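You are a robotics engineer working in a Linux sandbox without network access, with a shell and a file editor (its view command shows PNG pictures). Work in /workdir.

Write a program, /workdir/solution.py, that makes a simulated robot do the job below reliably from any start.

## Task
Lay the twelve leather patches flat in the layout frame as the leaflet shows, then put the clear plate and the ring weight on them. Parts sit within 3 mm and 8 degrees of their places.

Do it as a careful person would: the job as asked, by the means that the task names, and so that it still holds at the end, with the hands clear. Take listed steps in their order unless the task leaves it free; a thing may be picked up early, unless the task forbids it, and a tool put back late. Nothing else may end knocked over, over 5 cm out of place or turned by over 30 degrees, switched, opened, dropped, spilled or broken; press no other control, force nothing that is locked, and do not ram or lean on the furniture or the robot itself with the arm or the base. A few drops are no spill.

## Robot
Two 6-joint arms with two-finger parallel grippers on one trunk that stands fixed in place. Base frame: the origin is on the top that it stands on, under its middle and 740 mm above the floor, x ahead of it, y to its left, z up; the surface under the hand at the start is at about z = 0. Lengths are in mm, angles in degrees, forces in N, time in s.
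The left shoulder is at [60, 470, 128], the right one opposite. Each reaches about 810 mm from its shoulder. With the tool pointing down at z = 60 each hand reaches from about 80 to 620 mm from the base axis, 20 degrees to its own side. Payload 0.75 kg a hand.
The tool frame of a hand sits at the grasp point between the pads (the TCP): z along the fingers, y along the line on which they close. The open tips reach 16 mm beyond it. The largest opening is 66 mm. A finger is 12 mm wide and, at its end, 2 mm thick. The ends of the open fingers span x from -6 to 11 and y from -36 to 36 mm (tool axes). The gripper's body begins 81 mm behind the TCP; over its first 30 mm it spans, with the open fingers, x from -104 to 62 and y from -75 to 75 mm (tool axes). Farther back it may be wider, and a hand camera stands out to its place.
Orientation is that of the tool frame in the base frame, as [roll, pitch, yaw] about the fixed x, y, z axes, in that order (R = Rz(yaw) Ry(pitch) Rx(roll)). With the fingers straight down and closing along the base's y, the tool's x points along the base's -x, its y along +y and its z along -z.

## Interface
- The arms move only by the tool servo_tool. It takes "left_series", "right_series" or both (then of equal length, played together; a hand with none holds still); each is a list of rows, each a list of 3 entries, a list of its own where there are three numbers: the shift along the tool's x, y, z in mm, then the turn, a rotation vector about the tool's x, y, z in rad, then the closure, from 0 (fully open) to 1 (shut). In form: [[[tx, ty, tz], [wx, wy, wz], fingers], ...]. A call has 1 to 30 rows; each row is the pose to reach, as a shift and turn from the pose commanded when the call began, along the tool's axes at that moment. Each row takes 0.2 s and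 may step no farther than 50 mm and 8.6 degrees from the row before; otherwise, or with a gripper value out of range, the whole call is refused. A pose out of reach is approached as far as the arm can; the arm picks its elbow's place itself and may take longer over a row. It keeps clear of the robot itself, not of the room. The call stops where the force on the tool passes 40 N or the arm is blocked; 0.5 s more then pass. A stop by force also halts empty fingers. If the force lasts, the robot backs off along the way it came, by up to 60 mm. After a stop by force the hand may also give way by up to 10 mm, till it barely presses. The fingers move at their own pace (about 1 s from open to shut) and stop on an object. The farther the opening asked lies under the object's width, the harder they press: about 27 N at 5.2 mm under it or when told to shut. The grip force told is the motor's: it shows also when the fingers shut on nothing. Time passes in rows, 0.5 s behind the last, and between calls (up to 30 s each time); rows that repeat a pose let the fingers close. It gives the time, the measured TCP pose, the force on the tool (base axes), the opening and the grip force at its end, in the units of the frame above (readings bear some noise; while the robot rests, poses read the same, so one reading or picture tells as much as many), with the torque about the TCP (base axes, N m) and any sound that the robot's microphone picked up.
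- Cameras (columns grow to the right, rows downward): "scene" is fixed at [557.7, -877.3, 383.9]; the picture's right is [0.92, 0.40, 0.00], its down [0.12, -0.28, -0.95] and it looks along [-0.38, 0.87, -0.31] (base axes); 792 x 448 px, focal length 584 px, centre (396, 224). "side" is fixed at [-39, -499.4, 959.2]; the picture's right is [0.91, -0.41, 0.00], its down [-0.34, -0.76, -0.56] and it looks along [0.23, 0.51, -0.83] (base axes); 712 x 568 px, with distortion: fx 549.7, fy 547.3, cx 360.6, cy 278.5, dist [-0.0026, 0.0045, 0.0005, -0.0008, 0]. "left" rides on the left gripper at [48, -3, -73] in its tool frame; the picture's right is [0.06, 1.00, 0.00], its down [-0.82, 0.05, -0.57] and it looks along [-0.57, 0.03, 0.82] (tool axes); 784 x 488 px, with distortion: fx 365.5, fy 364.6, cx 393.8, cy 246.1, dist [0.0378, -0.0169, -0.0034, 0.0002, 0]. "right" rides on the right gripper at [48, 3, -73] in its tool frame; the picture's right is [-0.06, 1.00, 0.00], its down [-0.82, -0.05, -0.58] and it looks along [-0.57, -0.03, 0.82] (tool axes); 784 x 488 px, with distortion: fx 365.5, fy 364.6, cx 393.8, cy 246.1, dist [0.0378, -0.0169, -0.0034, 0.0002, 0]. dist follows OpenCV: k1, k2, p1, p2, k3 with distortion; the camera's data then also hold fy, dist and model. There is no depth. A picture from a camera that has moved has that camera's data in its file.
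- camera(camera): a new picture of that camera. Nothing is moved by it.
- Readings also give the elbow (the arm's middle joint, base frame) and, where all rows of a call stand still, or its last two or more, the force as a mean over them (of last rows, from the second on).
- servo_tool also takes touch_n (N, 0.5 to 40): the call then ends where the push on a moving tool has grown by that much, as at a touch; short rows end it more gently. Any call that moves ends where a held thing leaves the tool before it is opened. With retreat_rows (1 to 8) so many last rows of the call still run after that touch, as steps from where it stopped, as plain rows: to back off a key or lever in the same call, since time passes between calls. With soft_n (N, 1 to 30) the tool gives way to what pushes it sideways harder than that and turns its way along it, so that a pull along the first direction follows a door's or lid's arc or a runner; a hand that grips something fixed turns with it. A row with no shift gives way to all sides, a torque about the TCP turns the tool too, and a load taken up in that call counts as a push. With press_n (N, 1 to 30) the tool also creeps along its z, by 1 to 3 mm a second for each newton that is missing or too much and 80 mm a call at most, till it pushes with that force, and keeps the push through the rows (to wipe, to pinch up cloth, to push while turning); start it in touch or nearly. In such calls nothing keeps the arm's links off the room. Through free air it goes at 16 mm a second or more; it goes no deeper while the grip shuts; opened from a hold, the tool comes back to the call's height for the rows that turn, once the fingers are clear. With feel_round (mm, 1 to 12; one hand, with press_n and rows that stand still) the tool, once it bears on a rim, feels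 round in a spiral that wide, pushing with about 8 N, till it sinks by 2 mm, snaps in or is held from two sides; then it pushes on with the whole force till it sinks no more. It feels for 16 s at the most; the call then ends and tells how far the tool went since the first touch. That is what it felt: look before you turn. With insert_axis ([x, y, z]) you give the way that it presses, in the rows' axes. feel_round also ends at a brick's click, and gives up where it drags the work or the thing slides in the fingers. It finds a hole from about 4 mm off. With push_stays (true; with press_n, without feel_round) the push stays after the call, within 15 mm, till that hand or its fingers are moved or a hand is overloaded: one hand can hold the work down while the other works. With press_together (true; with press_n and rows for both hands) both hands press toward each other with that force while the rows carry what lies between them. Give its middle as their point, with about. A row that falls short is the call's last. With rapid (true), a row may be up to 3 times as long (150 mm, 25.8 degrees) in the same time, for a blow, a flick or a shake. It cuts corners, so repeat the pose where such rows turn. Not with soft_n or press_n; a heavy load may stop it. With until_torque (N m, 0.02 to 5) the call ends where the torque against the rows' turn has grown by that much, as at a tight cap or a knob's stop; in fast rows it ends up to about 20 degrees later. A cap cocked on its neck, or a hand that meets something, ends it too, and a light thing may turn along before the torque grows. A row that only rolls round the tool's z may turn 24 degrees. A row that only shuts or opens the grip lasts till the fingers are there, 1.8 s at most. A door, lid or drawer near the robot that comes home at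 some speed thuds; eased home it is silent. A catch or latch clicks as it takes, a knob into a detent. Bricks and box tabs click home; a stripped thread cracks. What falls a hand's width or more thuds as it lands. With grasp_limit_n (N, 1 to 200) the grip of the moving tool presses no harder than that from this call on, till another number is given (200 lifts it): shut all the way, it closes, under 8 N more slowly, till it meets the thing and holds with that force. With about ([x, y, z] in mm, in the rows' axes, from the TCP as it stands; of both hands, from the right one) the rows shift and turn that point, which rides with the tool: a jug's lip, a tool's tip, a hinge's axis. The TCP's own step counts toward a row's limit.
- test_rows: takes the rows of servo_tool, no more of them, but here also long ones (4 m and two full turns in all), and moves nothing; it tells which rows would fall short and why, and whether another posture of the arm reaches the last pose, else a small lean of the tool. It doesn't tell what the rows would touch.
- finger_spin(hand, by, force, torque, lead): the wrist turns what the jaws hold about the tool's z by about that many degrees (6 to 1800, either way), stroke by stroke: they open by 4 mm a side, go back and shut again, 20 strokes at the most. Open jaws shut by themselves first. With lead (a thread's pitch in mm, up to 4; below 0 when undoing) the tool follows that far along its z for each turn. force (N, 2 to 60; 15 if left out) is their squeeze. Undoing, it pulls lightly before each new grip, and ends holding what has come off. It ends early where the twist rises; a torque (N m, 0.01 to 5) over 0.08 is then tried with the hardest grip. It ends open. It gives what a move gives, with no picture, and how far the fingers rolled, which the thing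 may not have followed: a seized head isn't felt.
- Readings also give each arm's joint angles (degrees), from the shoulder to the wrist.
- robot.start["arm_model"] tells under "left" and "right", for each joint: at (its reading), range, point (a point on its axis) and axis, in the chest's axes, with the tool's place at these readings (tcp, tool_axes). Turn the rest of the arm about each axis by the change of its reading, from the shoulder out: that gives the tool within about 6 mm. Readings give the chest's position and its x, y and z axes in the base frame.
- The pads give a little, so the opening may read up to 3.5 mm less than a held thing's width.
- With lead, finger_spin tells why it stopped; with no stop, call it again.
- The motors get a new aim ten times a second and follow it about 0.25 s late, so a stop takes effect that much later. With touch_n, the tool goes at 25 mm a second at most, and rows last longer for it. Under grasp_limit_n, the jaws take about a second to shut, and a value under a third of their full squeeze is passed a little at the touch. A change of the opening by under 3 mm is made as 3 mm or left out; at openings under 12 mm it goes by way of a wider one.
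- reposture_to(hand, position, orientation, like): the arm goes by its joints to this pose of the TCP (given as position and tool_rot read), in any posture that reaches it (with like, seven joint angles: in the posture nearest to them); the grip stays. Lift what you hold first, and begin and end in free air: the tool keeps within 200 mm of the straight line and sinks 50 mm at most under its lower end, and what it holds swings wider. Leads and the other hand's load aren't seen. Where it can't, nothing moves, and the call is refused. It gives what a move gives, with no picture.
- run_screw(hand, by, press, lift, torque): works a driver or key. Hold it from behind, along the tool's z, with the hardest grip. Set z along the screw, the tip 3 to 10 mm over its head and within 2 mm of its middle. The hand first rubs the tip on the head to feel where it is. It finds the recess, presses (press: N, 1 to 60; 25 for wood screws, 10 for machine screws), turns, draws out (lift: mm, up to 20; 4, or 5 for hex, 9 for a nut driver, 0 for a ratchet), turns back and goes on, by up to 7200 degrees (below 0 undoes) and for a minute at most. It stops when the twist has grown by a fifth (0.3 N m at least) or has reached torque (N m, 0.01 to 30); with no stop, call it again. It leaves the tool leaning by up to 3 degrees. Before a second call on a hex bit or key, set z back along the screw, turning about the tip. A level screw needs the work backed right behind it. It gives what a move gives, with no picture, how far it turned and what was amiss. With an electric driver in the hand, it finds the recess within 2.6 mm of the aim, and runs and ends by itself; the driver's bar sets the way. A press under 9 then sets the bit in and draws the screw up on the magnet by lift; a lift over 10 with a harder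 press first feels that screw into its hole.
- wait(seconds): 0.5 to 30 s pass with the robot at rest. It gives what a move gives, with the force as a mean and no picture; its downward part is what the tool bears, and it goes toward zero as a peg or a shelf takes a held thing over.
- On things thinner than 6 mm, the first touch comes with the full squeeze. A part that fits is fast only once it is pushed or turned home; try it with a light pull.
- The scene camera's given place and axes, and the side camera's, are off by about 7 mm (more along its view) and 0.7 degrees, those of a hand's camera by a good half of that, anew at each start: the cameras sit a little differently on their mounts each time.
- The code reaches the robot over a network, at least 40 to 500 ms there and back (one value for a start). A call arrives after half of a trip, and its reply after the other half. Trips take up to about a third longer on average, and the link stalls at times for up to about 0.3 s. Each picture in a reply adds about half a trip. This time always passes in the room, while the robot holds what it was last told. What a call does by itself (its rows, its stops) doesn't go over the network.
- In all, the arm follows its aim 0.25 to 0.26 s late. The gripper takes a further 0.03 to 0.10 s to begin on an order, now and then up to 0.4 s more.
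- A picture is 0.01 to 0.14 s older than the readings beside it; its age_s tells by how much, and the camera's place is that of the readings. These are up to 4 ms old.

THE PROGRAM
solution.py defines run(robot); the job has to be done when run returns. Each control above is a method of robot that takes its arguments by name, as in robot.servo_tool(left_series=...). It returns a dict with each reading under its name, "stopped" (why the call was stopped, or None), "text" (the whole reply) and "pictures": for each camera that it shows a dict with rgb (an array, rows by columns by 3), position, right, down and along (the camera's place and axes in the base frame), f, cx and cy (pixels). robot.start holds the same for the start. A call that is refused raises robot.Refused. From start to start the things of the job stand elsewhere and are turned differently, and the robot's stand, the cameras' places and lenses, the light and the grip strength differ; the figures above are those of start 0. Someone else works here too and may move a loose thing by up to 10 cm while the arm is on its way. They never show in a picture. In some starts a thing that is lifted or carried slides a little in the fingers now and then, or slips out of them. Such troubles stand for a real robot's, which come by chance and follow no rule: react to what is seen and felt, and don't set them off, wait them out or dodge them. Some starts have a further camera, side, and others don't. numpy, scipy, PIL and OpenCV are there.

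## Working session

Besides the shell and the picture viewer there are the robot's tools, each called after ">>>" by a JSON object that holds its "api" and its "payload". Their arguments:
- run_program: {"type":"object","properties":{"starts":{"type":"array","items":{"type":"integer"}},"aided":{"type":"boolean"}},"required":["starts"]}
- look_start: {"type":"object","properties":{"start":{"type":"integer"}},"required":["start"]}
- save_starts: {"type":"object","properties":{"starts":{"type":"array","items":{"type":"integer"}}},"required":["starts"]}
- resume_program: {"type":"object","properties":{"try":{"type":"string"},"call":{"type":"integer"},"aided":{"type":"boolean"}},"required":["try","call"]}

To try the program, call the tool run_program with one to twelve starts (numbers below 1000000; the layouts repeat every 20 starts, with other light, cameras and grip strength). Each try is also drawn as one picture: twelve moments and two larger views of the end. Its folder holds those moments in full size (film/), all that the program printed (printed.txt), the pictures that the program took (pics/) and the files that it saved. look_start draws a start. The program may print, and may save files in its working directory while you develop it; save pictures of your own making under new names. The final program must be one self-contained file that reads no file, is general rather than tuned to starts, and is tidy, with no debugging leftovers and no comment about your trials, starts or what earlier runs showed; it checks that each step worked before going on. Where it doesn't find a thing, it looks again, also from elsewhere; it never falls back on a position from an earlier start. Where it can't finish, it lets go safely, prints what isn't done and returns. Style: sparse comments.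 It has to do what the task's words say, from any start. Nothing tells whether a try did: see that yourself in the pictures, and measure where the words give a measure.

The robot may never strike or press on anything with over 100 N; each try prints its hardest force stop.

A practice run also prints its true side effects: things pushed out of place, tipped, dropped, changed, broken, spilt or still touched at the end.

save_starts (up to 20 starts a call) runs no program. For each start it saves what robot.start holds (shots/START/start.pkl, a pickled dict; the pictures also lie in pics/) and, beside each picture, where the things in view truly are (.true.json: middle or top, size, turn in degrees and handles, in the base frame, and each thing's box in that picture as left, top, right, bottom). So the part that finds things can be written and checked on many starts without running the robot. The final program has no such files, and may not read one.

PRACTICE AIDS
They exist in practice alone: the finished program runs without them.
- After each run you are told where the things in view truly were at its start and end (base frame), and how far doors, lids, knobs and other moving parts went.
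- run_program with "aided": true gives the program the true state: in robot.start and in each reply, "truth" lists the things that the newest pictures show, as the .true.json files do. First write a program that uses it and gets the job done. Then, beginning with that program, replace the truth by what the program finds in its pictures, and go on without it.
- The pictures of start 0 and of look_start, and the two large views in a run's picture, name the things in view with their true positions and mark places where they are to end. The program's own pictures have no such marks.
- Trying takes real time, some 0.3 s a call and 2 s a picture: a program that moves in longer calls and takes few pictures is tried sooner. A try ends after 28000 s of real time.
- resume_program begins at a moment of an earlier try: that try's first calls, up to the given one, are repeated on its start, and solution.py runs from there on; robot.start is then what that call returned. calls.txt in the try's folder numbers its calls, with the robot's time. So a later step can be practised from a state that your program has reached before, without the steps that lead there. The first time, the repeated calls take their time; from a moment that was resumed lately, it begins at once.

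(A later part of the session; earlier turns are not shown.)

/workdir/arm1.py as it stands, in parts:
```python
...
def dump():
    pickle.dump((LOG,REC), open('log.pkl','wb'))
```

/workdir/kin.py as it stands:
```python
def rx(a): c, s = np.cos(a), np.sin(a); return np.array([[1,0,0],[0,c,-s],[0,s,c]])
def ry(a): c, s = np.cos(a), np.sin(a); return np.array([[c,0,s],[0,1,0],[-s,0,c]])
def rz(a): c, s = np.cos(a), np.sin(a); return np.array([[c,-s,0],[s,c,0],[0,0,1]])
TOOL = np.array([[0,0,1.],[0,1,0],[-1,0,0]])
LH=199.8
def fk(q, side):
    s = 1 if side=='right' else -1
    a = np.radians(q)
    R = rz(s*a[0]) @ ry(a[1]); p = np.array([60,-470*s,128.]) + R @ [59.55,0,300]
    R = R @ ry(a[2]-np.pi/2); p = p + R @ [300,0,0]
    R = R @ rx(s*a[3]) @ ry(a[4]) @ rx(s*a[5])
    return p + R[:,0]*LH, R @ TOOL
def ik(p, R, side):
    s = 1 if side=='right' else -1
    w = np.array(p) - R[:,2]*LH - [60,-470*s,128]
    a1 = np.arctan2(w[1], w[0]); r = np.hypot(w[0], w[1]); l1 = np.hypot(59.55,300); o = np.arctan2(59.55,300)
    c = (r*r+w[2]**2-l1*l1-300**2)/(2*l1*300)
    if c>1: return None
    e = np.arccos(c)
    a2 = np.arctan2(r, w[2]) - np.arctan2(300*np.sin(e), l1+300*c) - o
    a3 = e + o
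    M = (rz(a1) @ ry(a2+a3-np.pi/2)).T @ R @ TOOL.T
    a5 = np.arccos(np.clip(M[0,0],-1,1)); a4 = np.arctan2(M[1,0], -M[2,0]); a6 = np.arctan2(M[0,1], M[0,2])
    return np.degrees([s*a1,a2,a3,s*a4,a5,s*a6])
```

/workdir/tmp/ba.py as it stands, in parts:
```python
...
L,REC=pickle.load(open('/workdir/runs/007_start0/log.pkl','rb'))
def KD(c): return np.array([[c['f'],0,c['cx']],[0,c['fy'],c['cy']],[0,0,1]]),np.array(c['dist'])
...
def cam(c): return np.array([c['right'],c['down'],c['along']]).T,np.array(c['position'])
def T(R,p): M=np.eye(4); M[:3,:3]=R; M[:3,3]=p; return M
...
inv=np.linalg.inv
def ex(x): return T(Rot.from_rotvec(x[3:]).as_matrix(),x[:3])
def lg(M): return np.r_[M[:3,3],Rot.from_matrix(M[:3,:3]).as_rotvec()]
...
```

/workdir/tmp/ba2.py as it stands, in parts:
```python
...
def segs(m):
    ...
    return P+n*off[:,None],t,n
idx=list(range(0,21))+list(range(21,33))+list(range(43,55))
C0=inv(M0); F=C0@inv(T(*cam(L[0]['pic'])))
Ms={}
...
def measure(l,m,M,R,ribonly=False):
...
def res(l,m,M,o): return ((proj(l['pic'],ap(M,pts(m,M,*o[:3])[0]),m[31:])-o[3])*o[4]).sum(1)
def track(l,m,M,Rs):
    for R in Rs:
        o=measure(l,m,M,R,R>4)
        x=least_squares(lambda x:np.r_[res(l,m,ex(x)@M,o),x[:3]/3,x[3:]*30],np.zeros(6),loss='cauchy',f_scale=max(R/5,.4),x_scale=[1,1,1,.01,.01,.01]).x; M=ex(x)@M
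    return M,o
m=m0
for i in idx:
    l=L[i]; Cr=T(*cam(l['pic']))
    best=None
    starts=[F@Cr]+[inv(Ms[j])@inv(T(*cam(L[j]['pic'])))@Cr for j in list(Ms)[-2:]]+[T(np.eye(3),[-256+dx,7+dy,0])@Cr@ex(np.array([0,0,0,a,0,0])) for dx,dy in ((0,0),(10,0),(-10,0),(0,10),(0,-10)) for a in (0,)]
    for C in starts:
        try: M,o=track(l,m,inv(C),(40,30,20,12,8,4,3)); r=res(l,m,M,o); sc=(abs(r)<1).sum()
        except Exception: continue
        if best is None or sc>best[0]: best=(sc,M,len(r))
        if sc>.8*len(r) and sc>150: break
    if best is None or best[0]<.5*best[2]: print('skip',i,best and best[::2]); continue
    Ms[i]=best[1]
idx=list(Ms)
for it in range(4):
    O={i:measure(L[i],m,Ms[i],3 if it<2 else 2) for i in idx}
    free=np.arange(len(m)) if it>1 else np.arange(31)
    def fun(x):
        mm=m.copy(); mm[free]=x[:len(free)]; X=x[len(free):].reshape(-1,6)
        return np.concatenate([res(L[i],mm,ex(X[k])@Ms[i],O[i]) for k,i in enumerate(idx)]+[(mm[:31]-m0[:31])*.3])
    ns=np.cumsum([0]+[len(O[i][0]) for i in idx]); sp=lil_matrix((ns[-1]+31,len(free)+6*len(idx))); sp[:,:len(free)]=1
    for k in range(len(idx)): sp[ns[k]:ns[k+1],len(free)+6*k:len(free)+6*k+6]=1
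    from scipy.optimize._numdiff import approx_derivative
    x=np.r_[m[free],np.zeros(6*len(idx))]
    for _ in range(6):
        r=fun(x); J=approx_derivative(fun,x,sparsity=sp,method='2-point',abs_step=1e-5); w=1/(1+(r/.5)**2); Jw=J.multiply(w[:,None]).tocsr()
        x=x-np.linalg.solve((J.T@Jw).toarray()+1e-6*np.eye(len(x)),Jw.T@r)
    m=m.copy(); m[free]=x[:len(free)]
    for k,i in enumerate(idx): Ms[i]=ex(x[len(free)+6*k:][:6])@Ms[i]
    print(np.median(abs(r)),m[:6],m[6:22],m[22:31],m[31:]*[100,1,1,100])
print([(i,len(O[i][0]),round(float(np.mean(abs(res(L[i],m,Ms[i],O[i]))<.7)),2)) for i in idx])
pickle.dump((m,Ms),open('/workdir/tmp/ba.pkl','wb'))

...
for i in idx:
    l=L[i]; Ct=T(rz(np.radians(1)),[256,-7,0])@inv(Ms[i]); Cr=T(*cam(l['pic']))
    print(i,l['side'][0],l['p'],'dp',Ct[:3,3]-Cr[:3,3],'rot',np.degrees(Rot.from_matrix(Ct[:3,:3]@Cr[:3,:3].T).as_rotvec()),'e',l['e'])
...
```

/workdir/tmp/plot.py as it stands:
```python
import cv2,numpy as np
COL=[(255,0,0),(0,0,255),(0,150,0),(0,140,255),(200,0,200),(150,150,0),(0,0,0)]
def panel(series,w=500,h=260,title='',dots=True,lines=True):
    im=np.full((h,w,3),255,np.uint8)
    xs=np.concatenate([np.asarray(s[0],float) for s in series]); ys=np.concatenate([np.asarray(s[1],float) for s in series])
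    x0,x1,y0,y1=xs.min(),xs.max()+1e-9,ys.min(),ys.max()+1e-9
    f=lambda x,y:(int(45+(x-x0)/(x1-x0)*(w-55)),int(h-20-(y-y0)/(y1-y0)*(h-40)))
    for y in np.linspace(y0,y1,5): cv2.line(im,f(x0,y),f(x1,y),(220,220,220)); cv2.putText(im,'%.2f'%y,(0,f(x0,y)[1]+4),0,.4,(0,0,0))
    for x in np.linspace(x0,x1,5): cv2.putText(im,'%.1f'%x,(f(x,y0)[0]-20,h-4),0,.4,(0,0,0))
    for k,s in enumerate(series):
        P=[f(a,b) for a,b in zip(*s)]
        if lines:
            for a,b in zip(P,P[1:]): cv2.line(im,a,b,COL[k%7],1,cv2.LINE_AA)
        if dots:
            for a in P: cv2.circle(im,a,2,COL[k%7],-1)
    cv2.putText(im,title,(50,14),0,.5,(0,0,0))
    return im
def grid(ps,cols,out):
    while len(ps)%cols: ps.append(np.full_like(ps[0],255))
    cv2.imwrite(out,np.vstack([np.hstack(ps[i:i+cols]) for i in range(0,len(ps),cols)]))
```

```bash
cd /workdir; python3 - <<'E'
s=open('tmp/ba2.py').read()
a=s.index('def track'); b=s.index('for it in range(4):')
s=s[:a]+'''def track(l,m,M,Rs):
    M0=M; x=np.zeros(6)
    for R in Rs:
        o=measure(l,m,M,R,R>4)
        x=least_squares(lambda x:np.r_[res(l,m,ex(x)@M0,o),x[:3]/3,x[3:]*30],x,loss='cauchy',f_scale=max(R/5,.4),x_scale=[1,1,1,.01,.01,.01]).x; M=ex(x)@M0
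    return M,o
def coarse(l,m,C):
    c=l['pic']; im=l['img']; red=np.log(im[...,0]+.03)-np.log(im[...,1]+.03)
    th=cv2.morphologyEx(red,cv2.MORPH_TOPHAT,np.ones((19,19))); y,x=np.nonzero((th>.45)&(im[...,2]>im[...,1])&(l['fm']==0))
    u=cv2.undistortPoints(np.c_[x,y].astype(float)[:,None],*KD(c))[:,0]; u=np.c_[u,np.ones(len(u))][::max(1,len(u)//500)]
    def back(C): d=u@C[:3,:3].T; return (C[:3,3]+d*((15-C[2,3])/d[:,2])[:,None])[:,:2]
    P=back(C); ok=(abs(P)<[110,150]).all(1); u=u[ok]; P=P[ok]
    if len(P)<60: return None
    k,S=segs(m); g=np.ones((800,800),np.uint8)
    for s in S[:11]: cv2.line(g,tuple(((s[0,:2]+200)*2).round().astype(int)),tuple(((s[1,:2]+200)*2).round().astype(int)),0)
    D=cv2.distanceTransform(g,cv2.DIST_L2,5)/2
    from scipy.ndimage import map_coordinates
    look=lambda Q:map_coordinates(D,((Q+200)*2).T[::-1],order=1,mode='nearest')
    best=[]
    for a in range(-8,9,2):
        Q=P[::4]@rz(np.radians(a))[:2,:2].T
        for dx in range(-27,28,3):
            for dy in range(-27,28,3): best.append((np.minimum(look(Q+[dx,dy]),5).mean(),a,dx,dy))
    best.sort(); _,a,dx,dy=best[0]; C=T(rz(np.radians(a)),[dx,dy,0])@C
    x=least_squares(lambda x:np.r_[look(back(C@ex(x))),x[:3]/3,x[3:]*30],np.zeros(6),loss='soft_l1',x_scale=[1,1,1,.01,.01,.01],diff_step=None).x
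    return C@ex(x)
m=m0
for i in idx:
    l=L[i]; C=coarse(l,m,inv(T(rz(np.radians(1)),[256,-7,0]))@T(*cam(l['pic'])))
    if C is None: print('skip',i); continue
    M,o=track(l,m,inv(C),(8,4,3)); r=res(l,m,M,o); sc=(abs(r)<1).sum()
    if sc<.5*len(r) or sc<50: print('skip',i,sc,len(r)); continue
    Ms[i]=M
idx=list(Ms)
'''+s[b:]
open('tmp/ba2.py','w').write(s)
E
time python3 tmp/ba2.py
```

```text
skip 2 47 97
skip 6 29 50
skip 7 19 25
skip 17 43 53
skip 21 48 99
skip 23 42 88
skip 25 27 63
skip 26 38 61
skip 27 41 69
skip 31 33 64
skip 32 46 75
skip 50 36 53
0.2590159932565824 [ 46.99  61.46   4.87  -6.55 -58.1  -48.77] [-20.88 -31.94  17.6   29.48 -25.74 -11.42  33.48  26.23 -24.04 -33.24  24.84   7.98 -27.93 -15.88  22.11  31.92] [  1.19   2.17  15.97  68.56 106.15 -83.04 -70.83  29.75  85.37] [100.   0.   0.   0.]
0.2370681401715047 [ 46.56  61.09   4.7   -6.75 -58.12 -48.78] [-20.81 -31.9   17.58  29.76 -25.67 -11.3   33.42  26.06 -24.04 -33.26  24.11   7.83 -27.98 -15.92  21.89  31.81] [  1.19   2.78  16.17  68.42 106.21 -82.89 -70.74  29.84  85.25] [100.   0.   0.   0.]
0.17448743219599974 [ 46.09  60.65   4.39  -7.   -58.26 -48.88] [-20.84 -31.98  17.68  29.71 -25.57 -11.18  33.34  25.89 -24.04 -33.25  23.91   7.7  -28.03 -15.91  21.74  31.71] [  1.17   3.02  16.32  68.33 106.27 -82.77 -70.64  30.01  85.12] [100.61  -0.2   -0.54  -0.04]
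0.1663207129866079 [ 45.98  60.56   4.35  -7.05 -58.25 -48.89] [-20.85 -32.01  17.71  29.7  -25.55 -11.14  33.27  25.85 -24.04 -33.23  23.91   7.66 -28.03 -15.9   21.71  31.66] [  1.17   3.09  16.35  68.3  106.26 -82.74 -70.62  30.06  85.08] [100.78  -0.4   -0.49  -0.05]
[(0, 796, 0.98), (1, 728, 0.98), (3, 185, 0.97), (4, 139, 0.78), (5, 100, 0.93), (8, 124, 0.8), (9, 98, 0.94), (10, 75, 0.91), (11, 130, 0.72), (12, 108, 0.63), (13, 159, 0.69), (14, 146, 0.92), (15, 144, 0.88), (16, 164, 0.73), (18, 131, 0.8), (19, 209, 0.73), (20, 261, 0.84), (22, 105, 0.82), (24, 107, 0.79), (28, 106, 0.75), (29, 64, 0.81), (30, 110, 0.75), (43, 713, 0.95), (44, 534, 0.97), (45, 485, 0.96), (46, 450, 0.93), (47, 435, 0.96), (48, 143, 0.9), (49, 91, 0.58), (51, 110, 0.69), (52, 108, 0.9), (53, 353, 0.91), (54, 539, 0.96)]
0 r [226.3  -6.6 168.6] dp [ 5.98 -0.34 -6.34] rot [-2.42  0.44 -2.74] e [-0.07  0.62  0.38  0.1  -0.22 -0.13]
1 r [226.8  -8.8 119.7] dp [ 6.81 -0.1  -6.68] rot [-2.25  0.54 -2.99] e [-0.05  1.13 -0.38  0.1  -0.01  0.13]
3 r [195.7  -6.4  74.6] dp [36.94  2.16 -7.61] rot [-11.23  -0.84  -5.3 ] e [ 0.    0.92 -0.21  0.1   0.16 -0.13]
4 r [195.7  43.3  75.4] dp [15.93 -5.21 -7.5 ] rot [-6.84 -1.4  -4.54] e [ 0.15  0.97  0.03 -0.1  -0.18  0.13]
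5 r [235.3  -8.1  74.8] dp [ 17.52 -42.95 -15.42] rot [ 5.8   1.63 -5.24] e [-0.15 -0.69 -0.35 -0.08  0.22 -0.08]
8 r [256.5  -7.4  78.6] dp [ 2.08 23.39  7.35] rot [ 2.11 -7.99  6.64] e [ 0.15  0.91 -0.33 -0.1   0.15  0.13]
9 r [255.6  -6.6  80.1] dp [ 15.04 -13.52   3.08] rot [-5.3  -1.2  -4.63] e [ 0.08 -1.1   0.38 -0.08 -0.22 -0.13]
10 r [256.   -6.8  79.2] dp [ 12.02 -12.11  -0.5 ] rot [-5.68 -0.66 -5.63] e [-0.07 -1.06  0.15 -0.1   0.14 -0.04]
11 r [256.8  -6.5  81.4] dp [ 0.7   3.95 16.88] rot [-12.3   -3.7   -5.52] e [ 0.1   0.01 -0.28  0.01  0.22 -0.13]
12 r [257.5 -65.9  79.7] dp [  4.17   8.88 -49.76] rot [ 3.89  3.52 -2.65] e [-0.06 -1.01  0.38  0.1   0.14  0.04]
13 r [255.1 -65.9 129.4] dp [-14.06  -7.41  13.5 ] rot [-7.31 -4.96 -7.64] e [ 0.14  1.12 -0.38 -0.1   0.22  0.03]
14 r [255.8  -7.3 129.5] dp [-50.63  30.29 -22.8 ] rot [ -2.69 -27.62  -6.37] e [ 0.02 -0.87  0.08  0.1   0.12  0.13]
15 r [205.6  -8.  130.8] dp [ 13.28 -13.35  -8.49] rot [-4.86 -0.24 -5.16] e [-0.01  1.08 -0.38  0.1  -0.06 -0.13]
16 r [135.8  -6.1  80.8] dp [ 23.    11.69 -17.84] rot [-0.38 -6.15  4.25] e [-0.15  1.05  0.38  0.1  -0.01 -0.11]
18 r [ 136.8 -208.3   80.4] dp [ 6.79 10.87 22.63] rot [-1.12  3.82 -8.73] e [ 0.15  0.72 -0.38 -0.1   0.05  0.13]
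19 r [ 256.4 -207.   100. ] dp [ 40.28  33.65 -11.51] rot [-0.96  6.3  -5.91] e [-0.13  0.81 -0.38 -0.03  0.22 -0.13]
20 r [ 256.  -306.8  139.3] dp [41.47 25.56 -8.72] rot [-0.24  6.05 -5.55] e [ 0.1   0.42  0.38 -0.07 -0.22 -0.13]
22 r [224.1 -26.   68.8] dp [  9.1  -34.66   5.11] rot [ 3.25  0.17 -5.16] e [ 0.15  0.88  0.38 -0.1  -0.03  0.13]
24 r [217.8 -26.2  69. ] dp [  9.97 -17.34   7.86] rot [-3.8  -0.03 -5.33] e [ 0.1  -0.92  0.21  0.1  -0.03 -0.13]
28 r [219.8 -25.6  70.6] dp [ 19.32 -40.9  -19.8 ] rot [ 6.11  1.21 -5.39] e [ 0.15  1.05 -0.38 -0.1   0.22  0.07]
29 r [221.  -24.9  76. ] dp [ 31.98 -18.95 -27.47] rot [ 1.52  4.98 -3.61] e [-0.15  1.01  0.38  0.1  -0.14 -0.13]
30 r [221.3 -24.5  81.3] dp [ 21.83 -12.47 -23.07] rot [-2.27  1.45 -4.98] e [ 0.14 -1.04  0.38  0.1  -0.14 -0.07]
43 l [225.9  -7.9 170.3] dp [ 50.82 -18.95   4.25] rot [1.24 0.04 1.02] e [-0.15  0.64  0.38  0.1  -0.22 -0.13]
44 l [226.5  -7.7 118.7] dp [ 50.5  -18.6    3.39] rot [1.08 0.14 1.39] e [ 0.15 -1.15  0.38 -0.1  -0.22 -0.13]
45 l [196.2  54.  100.3] dp [ 50.06 -15.66   0.93] rot [ 0.2  -0.05  1.84] e [-0.15 -0.64 -0.11  0.1   0.22 -0.03]
46 l [195.5  -7.8  75.1] dp [ 49.12 -15.85   0.33] rot [ 0.39 -0.1   1.76] e [-0.14  0.81  0.12  0.06 -0.22 -0.13]
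47 l [196.3 -58.   76. ] dp [ 47.77 -16.25   0.08] rot [ 0.45 -0.01  1.56] e [-0.15 -1.18  0.38  0.1  -0.22 -0.01]
48 l [236.8  -7.   76.7] dp [  4.89 -33.68  -5.32] rot [5.09 0.31 1.64] e [ 0.14  1.11 -0.05 -0.1  -0.15  0.06]
49 l [236.5  64.4  70.1] dp [ 12.42 -14.5   -5.14] rot [-3.22  2.06  1.27] e [ 0.15  1.   -0.38  0.1   0.22  0.03]
51 l [256.3  -7.5  79.4] dp [ -4.49 -15.05   5.82] rot [ 0.3  -5.46  3.17] e [ 0.13  0.82  0.03  0.1  -0.08 -0.13]
52 l [254.8  -7.5  78.5] dp [30.06 13.91 -5.88] rot [-12.13   7.5   -3.52] e [-0.01 -1.13  0.38 -0.07 -0.21  0.13]
53 l [256.9  -7.6  80.6] dp [ 49.22 -21.02   1.01] rot [0.67 0.48 1.71] e [ 0.15  1.13  0.38  0.1  -0.03 -0.07]
54 l [254.6  -7.4  80.2] dp [ 50.32 -24.09  -0.09] rot [0.84 0.95 1.62] e [-0.15 -0.92 -0.38 -0.1   0.1  -0.13]
real	0m19.286s
user	0m18.108s
sys	0m0.531s
```

```bash
cd /workdir; python3 - <<'E'
import pickle,numpy as np
L,R=pickle.load(open('/workdir/runs/007_start0/log.pkl','rb'))
prev=None
for i,l in enumerate(L):
    t=[(t['centre'],t['yaw']) for t in l['truth'] if t['name']=='layout frame']
    if t!=prev: print(i,l['t'],l['p'],t)
    prev=t
E
sed -i "s/inv(T(rz(np.radians(1)),\[256,-7,0\]))@T/inv(FT(l))@T/; s/Ct=T(rz(np.radians(1)),\[256,-7,0\])@/Ct=FT(l)@/" tmp/ba2.py
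cat >> tmp/ba.py <<'E'
def FT(l):
    t=l['truth'][0]; return T(rz(np.radians(t['yaw']+90)),t['centre'][:2]+[0])
E
sed -i 's/list(range(43,55))/list(range(43,55))+list(range(64,76))/' tmp/ba2.py; python3 tmp/ba2.py
```

```text
0 6.4 [226.3  -6.6 168.6] [([256.0, -7.0, 19.0], -89.0)]
2 11.6 [196.7 -67.4  99.9] [([205.0, 14.0, 19.0], -87.0)]
skip 7 9 14
0.21780689349654986 [ 46.79  61.16   4.93  -6.61 -57.98 -48.63] [-20.65 -31.78  17.59  29.63 -25.69 -11.28  33.4   26.07 -24.05 -33.19  24.37   8.04 -28.08 -16.08  21.78  31.75] [  1.18   2.94  16.35  68.44 106.17 -82.97 -70.75  29.6   85.32] [100.   0.   0.   0.]
0.19713529188252538 [ 46.33  60.8    4.67  -6.86 -58.1  -48.73] [-20.73 -31.86  17.59  29.68 -25.6  -11.2   33.29  25.96 -24.05 -33.19  24.04   7.82 -28.06 -16.05  21.65  31.68] [  1.18   3.12  16.44  68.3  106.23 -82.77 -70.64  29.81  85.2 ] [100.   0.   0.   0.]
0.15928270406166883 [ 46.17  60.59   4.58  -6.95 -58.13 -48.77] [-20.74 -31.88  17.64  29.8  -25.57 -11.12  33.3   25.94 -24.12 -33.19  23.95   7.77 -28.11 -16.08  21.62  31.69] [  1.17   3.19  16.42  68.29 106.24 -82.7  -70.6   29.87  85.16] [101.2   -0.74   1.09  -0.07]
0.14906619216962988 [ 46.11  60.53   4.53  -6.98 -58.15 -48.77] [-20.74 -31.87  17.63  29.8  -25.57 -11.11  33.29  25.89 -24.07 -33.22  23.94   7.74 -28.1  -16.08  21.6   31.68] [  1.17   3.19  16.45  68.27 106.25 -82.69 -70.58  29.93  85.13] [101.23  -0.77   1.06  -0.07]
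[(0, 785, 0.97), (1, 725, 0.98), (2, 348, 0.99), (3, 379, 0.94), (4, 402, 0.94), (5, 283, 0.93), (6, 102, 0.65), (8, 340, 0.96), (9, 272, 0.98), (10, 275, 0.93), (11, 415, 0.95), (12, 569, 0.93), (13, 549, 0.96), (14, 539, 0.91), (15, 474, 0.96), (16, 625, 0.95), (17, 274, 0.89), (18, 125, 0.71), (19, 703, 0.94), (20, 813, 0.96), (21, 295, 0.91), (22, 275, 0.89), (23, 286, 0.92), (24, 290, 0.9), (25, 295, 0.93), (26, 295, 0.93), (27, 293, 0.91), (28, 293, 0.9), (29, 289, 0.92), (30, 314, 0.93), (31, 308, 0.91), (32, 298, 0.9), (43, 711, 0.94), (44, 533, 0.97), (45, 489, 0.96), (46, 451, 0.98), (47, 433, 0.94), (48, 324, 0.97), (49, 286, 0.91), (50, 167, 0.96), (51, 338, 0.96), (52, 276, 0.99), (53, 340, 0.9), (54, 542, 0.96), (64, 343, 0.93), (65, 322, 0.8), (66, 377, 0.92), (67, 377, 0.94), (68, 382, 0.94), (69, 387, 0.95), (70, 376, 0.94), (71, 393, 0.92), (72, 396, 0.94), (73, 420, 0.95), (74, 390, 0.95), (75, 381, 0.93)]
0 r [226.3  -6.6 168.6] dp [ 6.37 -0.22 -5.07] rot [-2.48  0.35 -2.75] e [-0.07  0.62  0.38  0.1  -0.22 -0.13]
1 r [226.8  -8.8 119.7] dp [ 6.9   0.08 -5.71] rot [-2.33  0.42 -3.  ] e [-0.05  1.13 -0.38  0.1  -0.01  0.13]
2 r [196.7 -67.4  99.9] dp [ 8.83 -1.55 -5.54] rot [-1.29  0.11 -3.28] e [ 0.08 -0.87  0.21  0.1  -0.02  0.02]
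3 r [195.7  -6.4  74.6] dp [ 9.18 -1.09 -6.17] rot [-1.51  0.01 -3.3 ] e [ 0.    0.92 -0.21  0.1   0.16 -0.13]
4 r [195.7  43.3  75.4] dp [ 9.58 -0.9  -6.83] rot [-1.65 -0.   -3.24] e [ 0.15  0.97  0.03 -0.1  -0.18  0.13]
5 r [235.3  -8.1  74.8] dp [ 9.31 -0.91 -5.99] rot [-1.42  0.17 -3.28] e [-0.15 -0.69 -0.35 -0.08  0.22 -0.08]
6 r [235.2 -76.5  69.8] dp [ 17.75  -9.09 -13.1 ] rot [ 2.93  3.11 -1.51] e [ 0.    0.98 -0.38  0.1   0.22 -0.13]
8 r [256.5  -7.4  78.6] dp [ 5.72 -7.05 -7.23] rot [-1.76  0.47 -3.11] e [ 0.15  0.91 -0.33 -0.1   0.15  0.13]
9 r [255.6  -6.6  80.1] dp [ 9.02 -4.37 -6.78] rot [-1.69  0.4  -3.24] e [ 0.08 -1.1   0.38 -0.08 -0.22 -0.13]
10 r [256.   -6.8  79.2] dp [ 7.38  2.31 -5.24] rot [-1.17  0.54 -3.24] e [-0.07 -1.06  0.15 -0.1   0.14 -0.04]
11 r [256.8  -6.5  81.4] dp [ 2.95  2.76 -5.  ] rot [-1.09  0.55 -3.27] e [ 0.1   0.01 -0.28  0.01  0.22 -0.13]
12 r [257.5 -65.9  79.7] dp [ 3.09  2.94 -4.91] rot [-1.03  0.7  -3.28] e [-0.06 -1.01  0.38  0.1   0.14  0.04]
13 r [255.1 -65.9 129.4] dp [ 3.43  1.32 -4.97] rot [-1.18 -0.34 -3.19] e [ 0.14  1.12 -0.38 -0.1   0.22  0.03]
14 r [255.8  -7.3 129.5] dp [ 5.53 -3.86 -8.56] rot [-1.56  1.77 -2.77] e [ 0.02 -0.87  0.08  0.1   0.12  0.13]
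15 r [205.6  -8.  130.8] dp [ 8.8  -0.73 -5.44] rot [-1.49  0.12 -3.23] e [-0.01  1.08 -0.38  0.1  -0.06 -0.13]
16 r [135.8  -6.1  80.8] dp [ 9.6  -1.23 -6.5 ] rot [-1.52 -0.07 -3.25] e [-0.15  1.05  0.38  0.1  -0.01 -0.11]
17 r [ 135.8 -108.3   79.2] dp [ 9.59 -1.85 -5.97] rot [-1.42  0.03 -3.18] e [-0.12 -0.61 -0.16 -0.08  0.22 -0.13]
18 r [ 136.8 -208.3   80.4] dp [-43.08  44.84  19.3 ] rot [-2.41  2.14 -8.89] e [ 0.15  0.72 -0.38 -0.1   0.05  0.13]
19 r [ 256.4 -207.   100. ] dp [ 2.19  1.86 -3.9 ] rot [-0.79  0.89 -3.34] e [-0.13  0.81 -0.38 -0.03  0.22 -0.13]
20 r [ 256.  -306.8  139.3] dp [ 1.6   1.55 -3.21] rot [-0.46  1.08 -3.28] e [ 0.1   0.42  0.38 -0.07 -0.22 -0.13]
21 r [220.3 -25.5  69.4] dp [ 9.31 -1.06 -5.87] rot [-1.41  0.2  -3.24] e [-0.06 -1.04  0.38  0.06  0.22  0.07]
22 r [224.1 -26.   68.8] dp [ 9.51 -1.25 -5.98] rot [-1.4   0.18 -3.22] e [ 0.15  0.88  0.38 -0.1  -0.03  0.13]
23 r [220.7 -26.1  68.7] dp [ 9.35 -1.09 -6.04] rot [-1.4   0.17 -3.23] e [-0.   -1.05  0.38  0.1  -0.22 -0.13]
24 r [217.8 -26.2  69. ] dp [ 9.39 -1.12 -6.17] rot [-1.43  0.18 -3.32] e [ 0.1  -0.92  0.21  0.1  -0.03 -0.13]
25 r [218.4 -22.8  69.6] dp [ 9.65 -1.09 -5.98] rot [-1.41  0.19 -3.27] e [-0.15 -1.06  0.38  0.1  -0.22 -0.06]
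26 r [219.  -19.4  69.9] dp [ 9.53 -1.52 -5.77] rot [-1.33  0.12 -3.27] e [ 0.04  1.03 -0.27  0.07  0.22 -0.13]
27 r [219.7 -22.6  70.6] dp [ 9.47 -1.23 -6.06] rot [-1.41  0.18 -3.24] e [ 0.01 -1.06  0.38 -0.07 -0.12  0.13]
28 r [219.8 -25.6  70.6] dp [ 9.4  -1.29 -6.12] rot [-1.41  0.14 -3.26] e [ 0.15  1.05 -0.38 -0.1   0.22  0.07]
29 r [221.  -24.9  76. ] dp [ 9.5  -0.84 -5.83] rot [-1.42  0.23 -3.28] e [-0.15  1.01  0.38  0.1  -0.14 -0.13]
30 r [221.3 -24.5  81.3] dp [ 9.37 -1.16 -5.84] rot [-1.41  0.24 -3.26] e [ 0.14 -1.04  0.38  0.1  -0.14 -0.07]
31 r [220.8 -24.8  77.1] dp [ 9.54 -0.86 -5.35] rot [-1.29  0.18 -3.24] e [ 0.02  1.06 -0.03  0.09  0.16 -0.13]
32 r [220.5 -25.1  71.5] dp [ 9.53 -1.18 -6.04] rot [-1.41  0.2  -3.24] e [-0.15 -1.04  0.23  0.1  -0.11 -0.13]
43 l [225.9  -7.9 170.3] dp [1.8  2.66 5.46] rot [1.14 0.14 3.01] e [-0.15  0.64  0.38  0.1  -0.22 -0.13]
44 l [226.5  -7.7 118.7] dp [0.28 2.71 4.47] rot [ 0.99 -0.01  3.34] e [ 0.15 -1.15  0.38 -0.1  -0.22 -0.13]
45 l [196.2  54.  100.3] dp [-2.84  3.34  1.57] rot [ 0.16 -0.3   3.77] e [-0.15 -0.64 -0.11  0.1   0.22 -0.03]
46 l [195.5  -7.8  75.1] dp [-1.57  3.3   0.98] rot [ 0.33 -0.33  3.68] e [-0.14  0.81  0.12  0.06 -0.22 -0.13]
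47 l [196.3 -58.   76. ] dp [-1.06  2.81  0.98] rot [ 0.4  -0.16  3.5 ] e [-0.15 -1.18  0.38  0.1  -0.22 -0.01]
48 l [236.8  -7.   76.7] dp [-1.49  3.49  1.55] rot [ 0.19 -0.28  3.61] e [ 0.14  1.11 -0.05 -0.1  -0.15  0.06]
49 l [236.5  64.4  70.1] dp [-1.99  4.09  1.81] rot [-0.05 -0.36  3.86] e [ 0.15  1.   -0.38  0.1   0.22  0.03]
50 l [286.7  63.   70.9] dp [-2.37  4.11  2.29] rot [-0.15 -0.45  3.8 ] e [-0.13  1.01 -0.15  0.04 -0.02  0.07]
51 l [256.3  -7.5  79.4] dp [3.7  7.18 1.01] rot [-1.05  0.78  3.64] e [ 0.13  0.82  0.03  0.1  -0.08 -0.13]
52 l [254.8  -7.5  78.5] dp [0.9  6.   1.59] rot [-0.57  0.15  3.57] e [-0.01 -1.13  0.38 -0.07 -0.21  0.13]
53 l [256.9  -7.6  80.6] dp [-0.05  0.6   1.91] rot [0.71 0.34 3.62] e [ 0.15  1.13  0.38  0.1  -0.03 -0.07]
54 l [254.6  -7.4  80.2] dp [ 1.64 -1.4   0.86] rot [0.97 0.85 3.57] e [-0.15 -0.92 -0.38 -0.1   0.1  -0.13]
64 l [219.5  12.8  68.6] dp [-1.44  3.74  1.38] rot [ 0.2  -0.25  3.77] e [-0.14  0.61 -0.38 -0.1   0.22  0.1 ]
65 l [223.4  13.4  68.7] dp [-0.06  2.02  2.77] rot [0.95 0.32 3.93] e [-0.01  1.07 -0.38 -0.1   0.22  0.02]
66 l [219.5  14.1  68.6] dp [-1.45  3.51  1.52] rot [ 0.21 -0.25  3.76] e [ 0.04 -0.87  0.02  0.02 -0.03  0.09]
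67 l [216.7  13.6  68.7] dp [-1.49  3.37  1.37] rot [ 0.18 -0.26  3.74] e [ 0.11 -1.07  0.38  0.1  -0.22  0.06]
68 l [216.7  17.4  69. ] dp [-1.2   3.73  1.33] rot [ 0.21 -0.25  3.78] e [ 0.15 -0.06 -0.38 -0.1   0.06  0.13]
69 l [216.   20.4  69.6] dp [-1.54  3.62  1.65] rot [ 0.22 -0.22  3.78] e [-0.15 -0.98  0.36 -0.1  -0.22 -0.04]
70 l [215.4  16.8  70.1] dp [-1.51  3.65  1.29] rot [ 0.22 -0.24  3.8 ] e [ 0.03  1.06 -0.32  0.1   0.22 -0.13]
71 l [215.   14.1  69.8] dp [-1.57  3.83  1.4 ] rot [ 0.2  -0.27  3.74] e [-0.13 -0.37 -0.38 -0.1   0.22  0.13]
72 l [215.5  14.4  75.4] dp [-1.53  3.59  1.03] rot [ 0.24 -0.23  3.73] e [ 0.13 -1.03 -0.32 -0.1   0.09  0.13]
73 l [215.9  14.8  80.5] dp [-1.89  3.47  1.19] rot [ 0.2  -0.29  3.69] e [ 0.15 -0.99 -0.38 -0.    0.22 -0.13]
74 l [216.3  14.5  75. ] dp [-1.48  3.85  1.56] rot [ 0.2  -0.29  3.78] e [-0.15  0.94  0.38  0.1  -0.22 -0.13]
75 l [215.6  14.6  70.1] dp [-1.55  3.74  1.32] rot [ 0.23 -0.28  3.74] e [ 0.1  -0.67 -0.33 -0.1   0.06  0.  ]
```

```bash
cd /workdir
python3 - <<'E'
import pickle,numpy as np,cv2
L,R=pickle.load(open('/workdir/runs/007_start0/log.pkl','rb'))
def crop(i,x,y,w=150,h=100,s=5):
    im=L[i]['pic']['rgb'][y:y+h,x:x+w,::-1]
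    return cv2.resize(np.clip(im*1.4,0,255).astype(np.uint8),None,fx=s,fy=s,interpolation=cv2.INTER_CUBIC)
ims=[crop(8,0,50),crop(8,90,40),crop(6,290,90),crop(6,480,60),crop(6,270,20),crop(8,270,270)]
cv2.imwrite('tmp/a.jpg',np.vstack([np.hstack(ims[i:i+2]) for i in (0,2,4)]))
E
```

```text
(no output)
```

View /workdir/tmp/a.jpg

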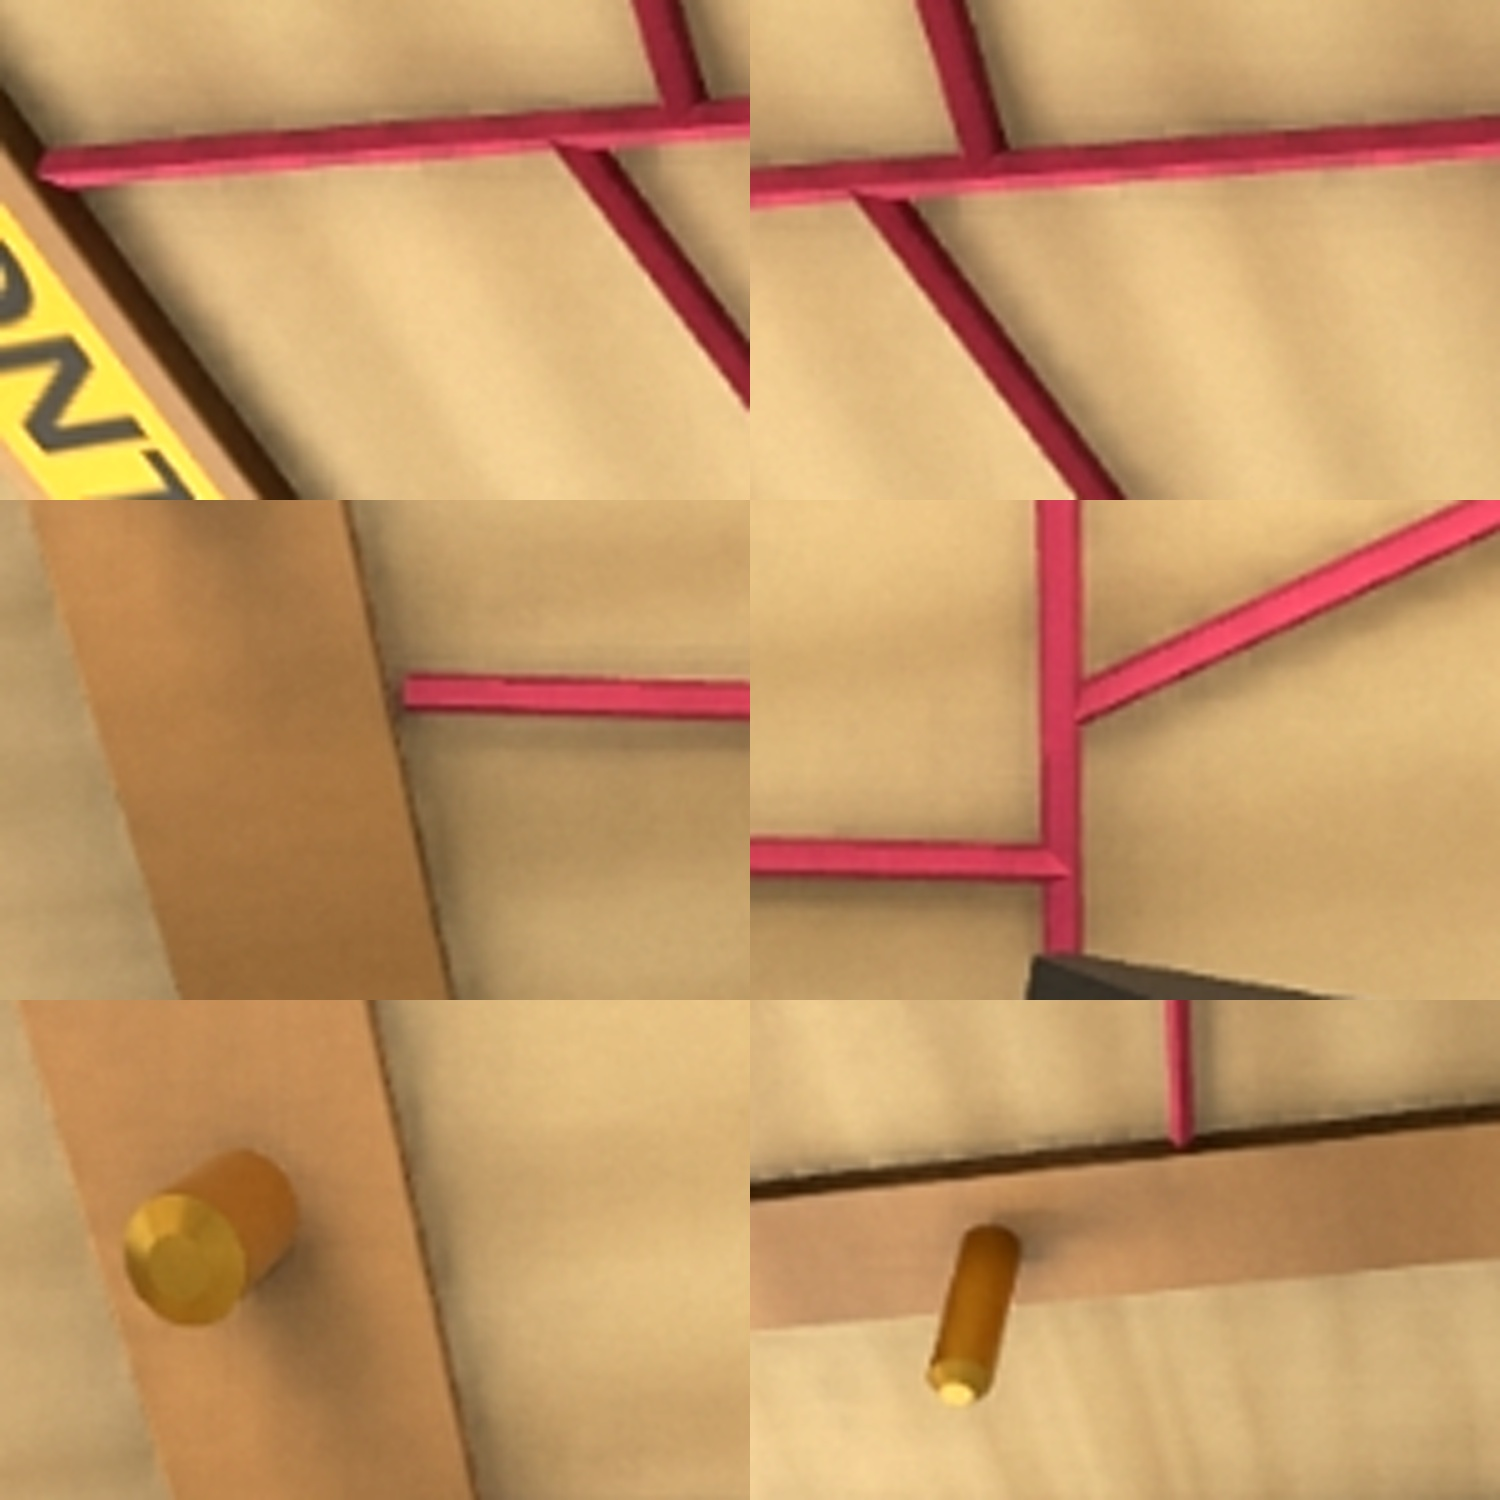

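```bash
cd /workdir; cat > tmp/ba3.py <<'E'
import sys; sys.path.insert(0,'/workdir/tmp')
s=open('/workdir/tmp/ba2.py').read(); exec(s[:s.index('for it in range(4):')].replace("m=m0\nfor i in idx:","m=m0\nfor i in []:").replace("idx=list(Ms)",""))
m,Ms=pickle.load(open('/workdir/tmp/ba.pkl','rb'))
idx=[i for i in Ms if i not in (6,18,65,50,17,10) and not (22<=i<=32) and not 66<=i<=75]
def mount(side):
    s=1 if side=='right' else -1
    return T(Rot.from_euler('xyz',[-35.06,0,90+3.44*s],degrees=True).as_matrix(),[48,2.9*s,-73])
def tau(q):
    a=np.radians(q); f=np.sin(a[1]+a[2]); 
    t=fk(np.r_[0,q[1:]],'right')[1][0,2]
    return np.array([np.sin(a[1]+.196),f,t])
def model(l,x):
    q=l['q']+x[:6]; t=tau(q); q=q+np.array([0,x[12]*t[0]+x[13]*t[1]+x[16]*t[2],x[14]*t[1]+x[17]*t[2],0,x[15]*t[2],0])
    p,R=fk(q,l['side']); return T(R,p)@mount(l['side'])@ex(x[6:12]*[1,1,1,.01745,.01745,.01745])
m=np.r_[m,0.3]
def pts(m,M,si,f,sd):
    k,S=segs(m); P=S[si,0]+(S[si,1]-S[si,0])*f[:,None]; t=S[si,1]-S[si,0]; t/=np.linalg.norm(t,axis=1)[:,None]
    n=np.c_[-t[:,1],t[:,0],0*f]; C=inv(M)[:3,3]; v=P-C; sl=(v*n).sum(1)/(-v[:,2]-m[23])
    off=np.where(sd>0,np.maximum(m[22],m[35]+m[23]*sl),np.minimum(-m[22],-m[35]+m[23]*sl))*(sd!=0)
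    return P+n*off[:,None],t,n
from scipy.optimize._numdiff import approx_derivative
def gn(fun,x,n=6,nprior=0):
    for _ in range(n):
        r=fun(x); J=approx_derivative(fun,x,method='2-point',abs_step=1e-4); w=1/(1+(r/.5)**2); w[len(w)-nprior:]=1; Jw=J*w[:,None]
        x=x-np.linalg.solve(J.T@Jw+1e-6*np.eye(len(x)),Jw.T@r)
    return x,np.sqrt(np.diag(np.linalg.inv(J.T@Jw+1e-6*np.eye(len(x)))))*.3
SIG=np.r_[[3]*6,[4]*3,[.5]*3,[2]*6]
def FR(i,y): return T(rz(np.radians(y[2 if i<2 else 5])),[*(y[:2] if i<2 else y[3:5]),y[6]])
def Mof(i,x): return inv(model(L[i],x[:18] if L[i]['side']=='right' else x[18:36]))@FR(i,x[36:43])
def pri(x): return np.r_[x[:36]/np.r_[SIG,SIG]*.3,(x[36:42]-[256,-7,1,205,14,3])*.3,x[42]*.3]
x=np.r_[np.zeros(36),256,-7,1,205,14,3,0]
x=least_squares(lambda x:np.r_[np.concatenate([lg(Ms[i]@inv(Mof(i,x)))*[1,1,1,100,100,100] for i in idx]),pri(x)],x).x
for it in range(3):
    O={i:measure(L[i],m,Mof(i,x),3 if it<1 else 2) for i in idx}
    O={i:[a[::2] for a in o] for i,o in O.items()}
    def fun(z): return np.concatenate([res(L[i],z[43:],Mof(i,z),O[i]) for i in idx]+[pri(z)*3])
    z,sd=gn(fun,np.r_[x,m],4,43); x,m=z[:43],z[43:]
    print(np.median(abs(fun(z))))
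print(x[:18],x[18:36],x[36:],sep='\n'); print(sd[:18]); print(m[:6],m[6:22],m[22:31],m[31:35]*[100,1,1,100],m[35]); print(sd[43:])
for i in idx:
    M,o=track(L[i],m,Mof(i,x),(3,2)); d=lg(M@inv(Mof(i,x))); r=res(L[i],m,Mof(i,x),O[i]); print(i,d[:3],np.degrees(d[3:]),round(np.median(abs(r)),2))
pickle.dump((m,x),open('/workdir/tmp/ba3.pkl','wb'))
E
sed -i 's/m\[31:\])/m[31:35])/g' tmp/ba2.py; time python3 tmp/ba3.py
```

```text
0.26129008266931786
0.2299326970764819
0.21324537886831327
[-0.49  1.33 -0.53  0.32  0.77  2.85 -0.26  1.1   9.38 -0.08 -0.05  0.07  0.2  -1.52  1.17 -0.68 -0.49  0.9 ]
[-0.3  -1.02  1.57  0.96 -0.01  2.69  4.49 -1.37 -1.93 -0.73  0.12 -0.08  0.16  1.28 -1.36 -0.33 -0.16  0.83]
[253.4   -8.71   1.02 202.51  13.04   2.63  -2.57]
[0.01 0.08 0.07 0.   0.02 0.16 0.12 0.06 0.08 0.01 0.09 0.13 0.01 0.09 0.08 0.07 0.05 0.08]
[ 45.73  60.26   4.28  -7.36 -58.28 -48.82] [-20.94 -32.05  17.7   29.6  -25.4  -11.08  33.05  25.73 -23.89 -33.11  23.82   7.54 -27.8  -15.94  21.57  31.59] [  1.05   2.17  16.37  68.04 106.21 -82.59 -70.49  30.11  84.83] [100.13   0.7    0.28   0.17] 0.8382210544330249
[0.02 0.02 0.02 0.02 0.02 0.02 0.03 0.03 0.03 0.04 0.02 0.02 0.02 0.03 0.02 0.03 0.02 0.02 0.03 0.02 0.03 0.03 0.   0.02 0.02 0.01 0.01 0.02 0.02 0.03 0.01
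 0.   0.05 0.1  0.   0.01]
0 [0.18 0.06 0.12] [-0.02 -0.06 -0.01] 0.22
1 [ 0.1  -0.06  0.03] [ 0.02 -0.01 -0.  ] 0.17
2 [ 0.02  0.21 -0.06] [ 0.05 -0.04 -0.01] 0.16
3 [ 0.05 -0.06  0.23] [ 0.1  -0.01 -0.06] 0.52
4 [ 0.12  0.17 -0.17] [ 0.08 -0.03 -0.06] 0.24
5 [-0.2   0.01  0.29] [ 0.01  0.03 -0.02] 0.17
8 [0.92 0.3  0.55] [ 0.16 -0.29 -0.31] 0.41
9 [0.27 0.72 0.3 ] [ 0.24 -0.15 -0.08] 0.23
11 [-0.02  0.09 -0.09] [0.04 0.01 0.03] 0.23
12 [ 0.06 -0.19 -0.23] [-0.02 -0.03  0.03] 0.22
13 [-0.31  0.28 -0.16] [ 0.05  0.04 -0.07] 0.18
14 [0.61 0.11 0.24] [ 0.06 -0.16 -0.07] 0.18
15 [0.36 0.09 0.12] [ 0.05 -0.04 -0.03] 0.16
16 [0.3  0.32 0.01] [ 0.07 -0.02 -0.02] 0.29
19 [ 0.33 -0.18  0.16] [-0.04 -0.05  0.07] 0.23
20 [ 0.39 -0.44  0.25] [-0.08 -0.03  0.01] 0.18
21 [-0.09  0.21  0.02] [0.07 0.03 0.01] 0.13
43 [-0.01  0.42  0.19] [ 0.1   0.03 -0.07] 0.16
44 [ 0.12 -0.32 -0.13] [-0.09 -0.02 -0.07] 0.18
45 [ 0.17  0.04 -0.15] [ 0.02 -0.05 -0.02] 0.16
46 [ 0.15  0.48 -0.25] [ 0.08 -0.12  0.03] 0.44
47 [0.24 0.33 0.02] [ 0.1  -0.07 -0.02] 0.18
48 [-0.03  0.03  0.06] [ 0.05  0.   -0.05] 0.25
49 [ 0.14 -0.19  0.03] [-0.12 -0.03 -0.01] 0.28
51 [ 0.33 -0.02  0.14] [ 0.01 -0.05 -0.27] 0.3
52 [0.43 0.34 0.09] [ 0.21 -0.09 -0.02] 0.29
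53 [-0.08 -0.08  0.16] [0.03 0.04 0.02] 0.27
54 [-0.75  0.12  0.41] [0.03 0.22 0.14] 0.28
64 [ 0.08 -0.04  0.02] [ 0.02 -0.08  0.03] 0.29
real	0m13.989s
user	0m15.388s
sys	0m0.406s
```

```bash
cd /workdir; cat > tmp/ba4.py <<'E'
s=open('/workdir/tmp/ba3.py').read(); exec(s[:s.index('x=np.r_[np.zeros(36)')]); from plot import *
m,x=pickle.load(open('/workdir/tmp/ba3.pkl','rb')); k,S=segs(m); out=[]; wall=[]
for i in idx:
    l=L[i]; M,o=track(l,m,Mof(i,x),(3,2)); C=inv(M); si,f,sd,px,nn=o
    u=cv2.undistortPoints(px[:,None],*KD(l['pic']))[:,0]; d=np.c_[u,np.ones(len(u))]@C[:3,:3].T; P=C[:3,3]+d*((19-C[2,3])/d[:,2])[:,None]
    t=S[si,1]-S[si,0]; t/=np.linalg.norm(t,axis=1)[:,None]; n=np.c_[-t[:,1],t[:,0],0*f]
    off=((P-S[si,0])*n).sum(1); sl=(d*n).sum(1)/-d[:,2]; dist=np.linalg.norm(P-C[:3,3],axis=1)
    out+=[(a*s_,b*s_) for a,b,s_,dd in zip(sl,off,sd,dist) if s_!=0 and dd<190]
out=np.array(out)
for a in np.arange(-1.2,1.3,.15):
    q=out[abs(out[:,0]-a)<.075]
    if len(q)>5: print(round(a,2),len(q),np.median(q,0),q[:,1].std().round(2))
E
python3 tmp/ba4.py
```

```text
-1.05 10 [-1.08  3.59] 0.06
-0.9 108 [-0.94  3.29] 0.24
-0.75 111 [-0.74  2.89] 0.19
-0.6 213 [-0.58  2.41] 0.26
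-0.45 471 [-0.47  2.21] 0.21
-0.3 522 [-0.28  1.84] 0.17
-0.15 823 [-0.15  1.4 ] 0.24
-0.0 631 [0.01 1.07] 0.23
0.15 731 [0.16 0.88] 0.22
0.3 487 [0.3  0.66] 0.25
0.45 396 [0.46 0.64] 0.24
0.6 257 [0.56 0.76] 0.21
0.75 82 [0.73 0.36] 0.22
0.9 100 [0.9  0.75] 0.21
1.05 40 [0.98 0.67] 0.1
```

```bash
cd /workdir
python3 - <<'E'
import pickle,numpy as np,cv2
L,R=pickle.load(open('/workdir/runs/007_start0/log.pkl','rb'))
ims=[np.clip(L[i]['pic']['rgb'][:340,::1,::-1]*1.5,0,255).astype(np.uint8) for i in (38,40,80,81,83,84)]
cv2.imwrite('tmp/a.jpg',np.vstack([np.hstack(ims[i:i+2]) for i in (0,2,4)]),[1,95])
E
```

```text
(no output)
```

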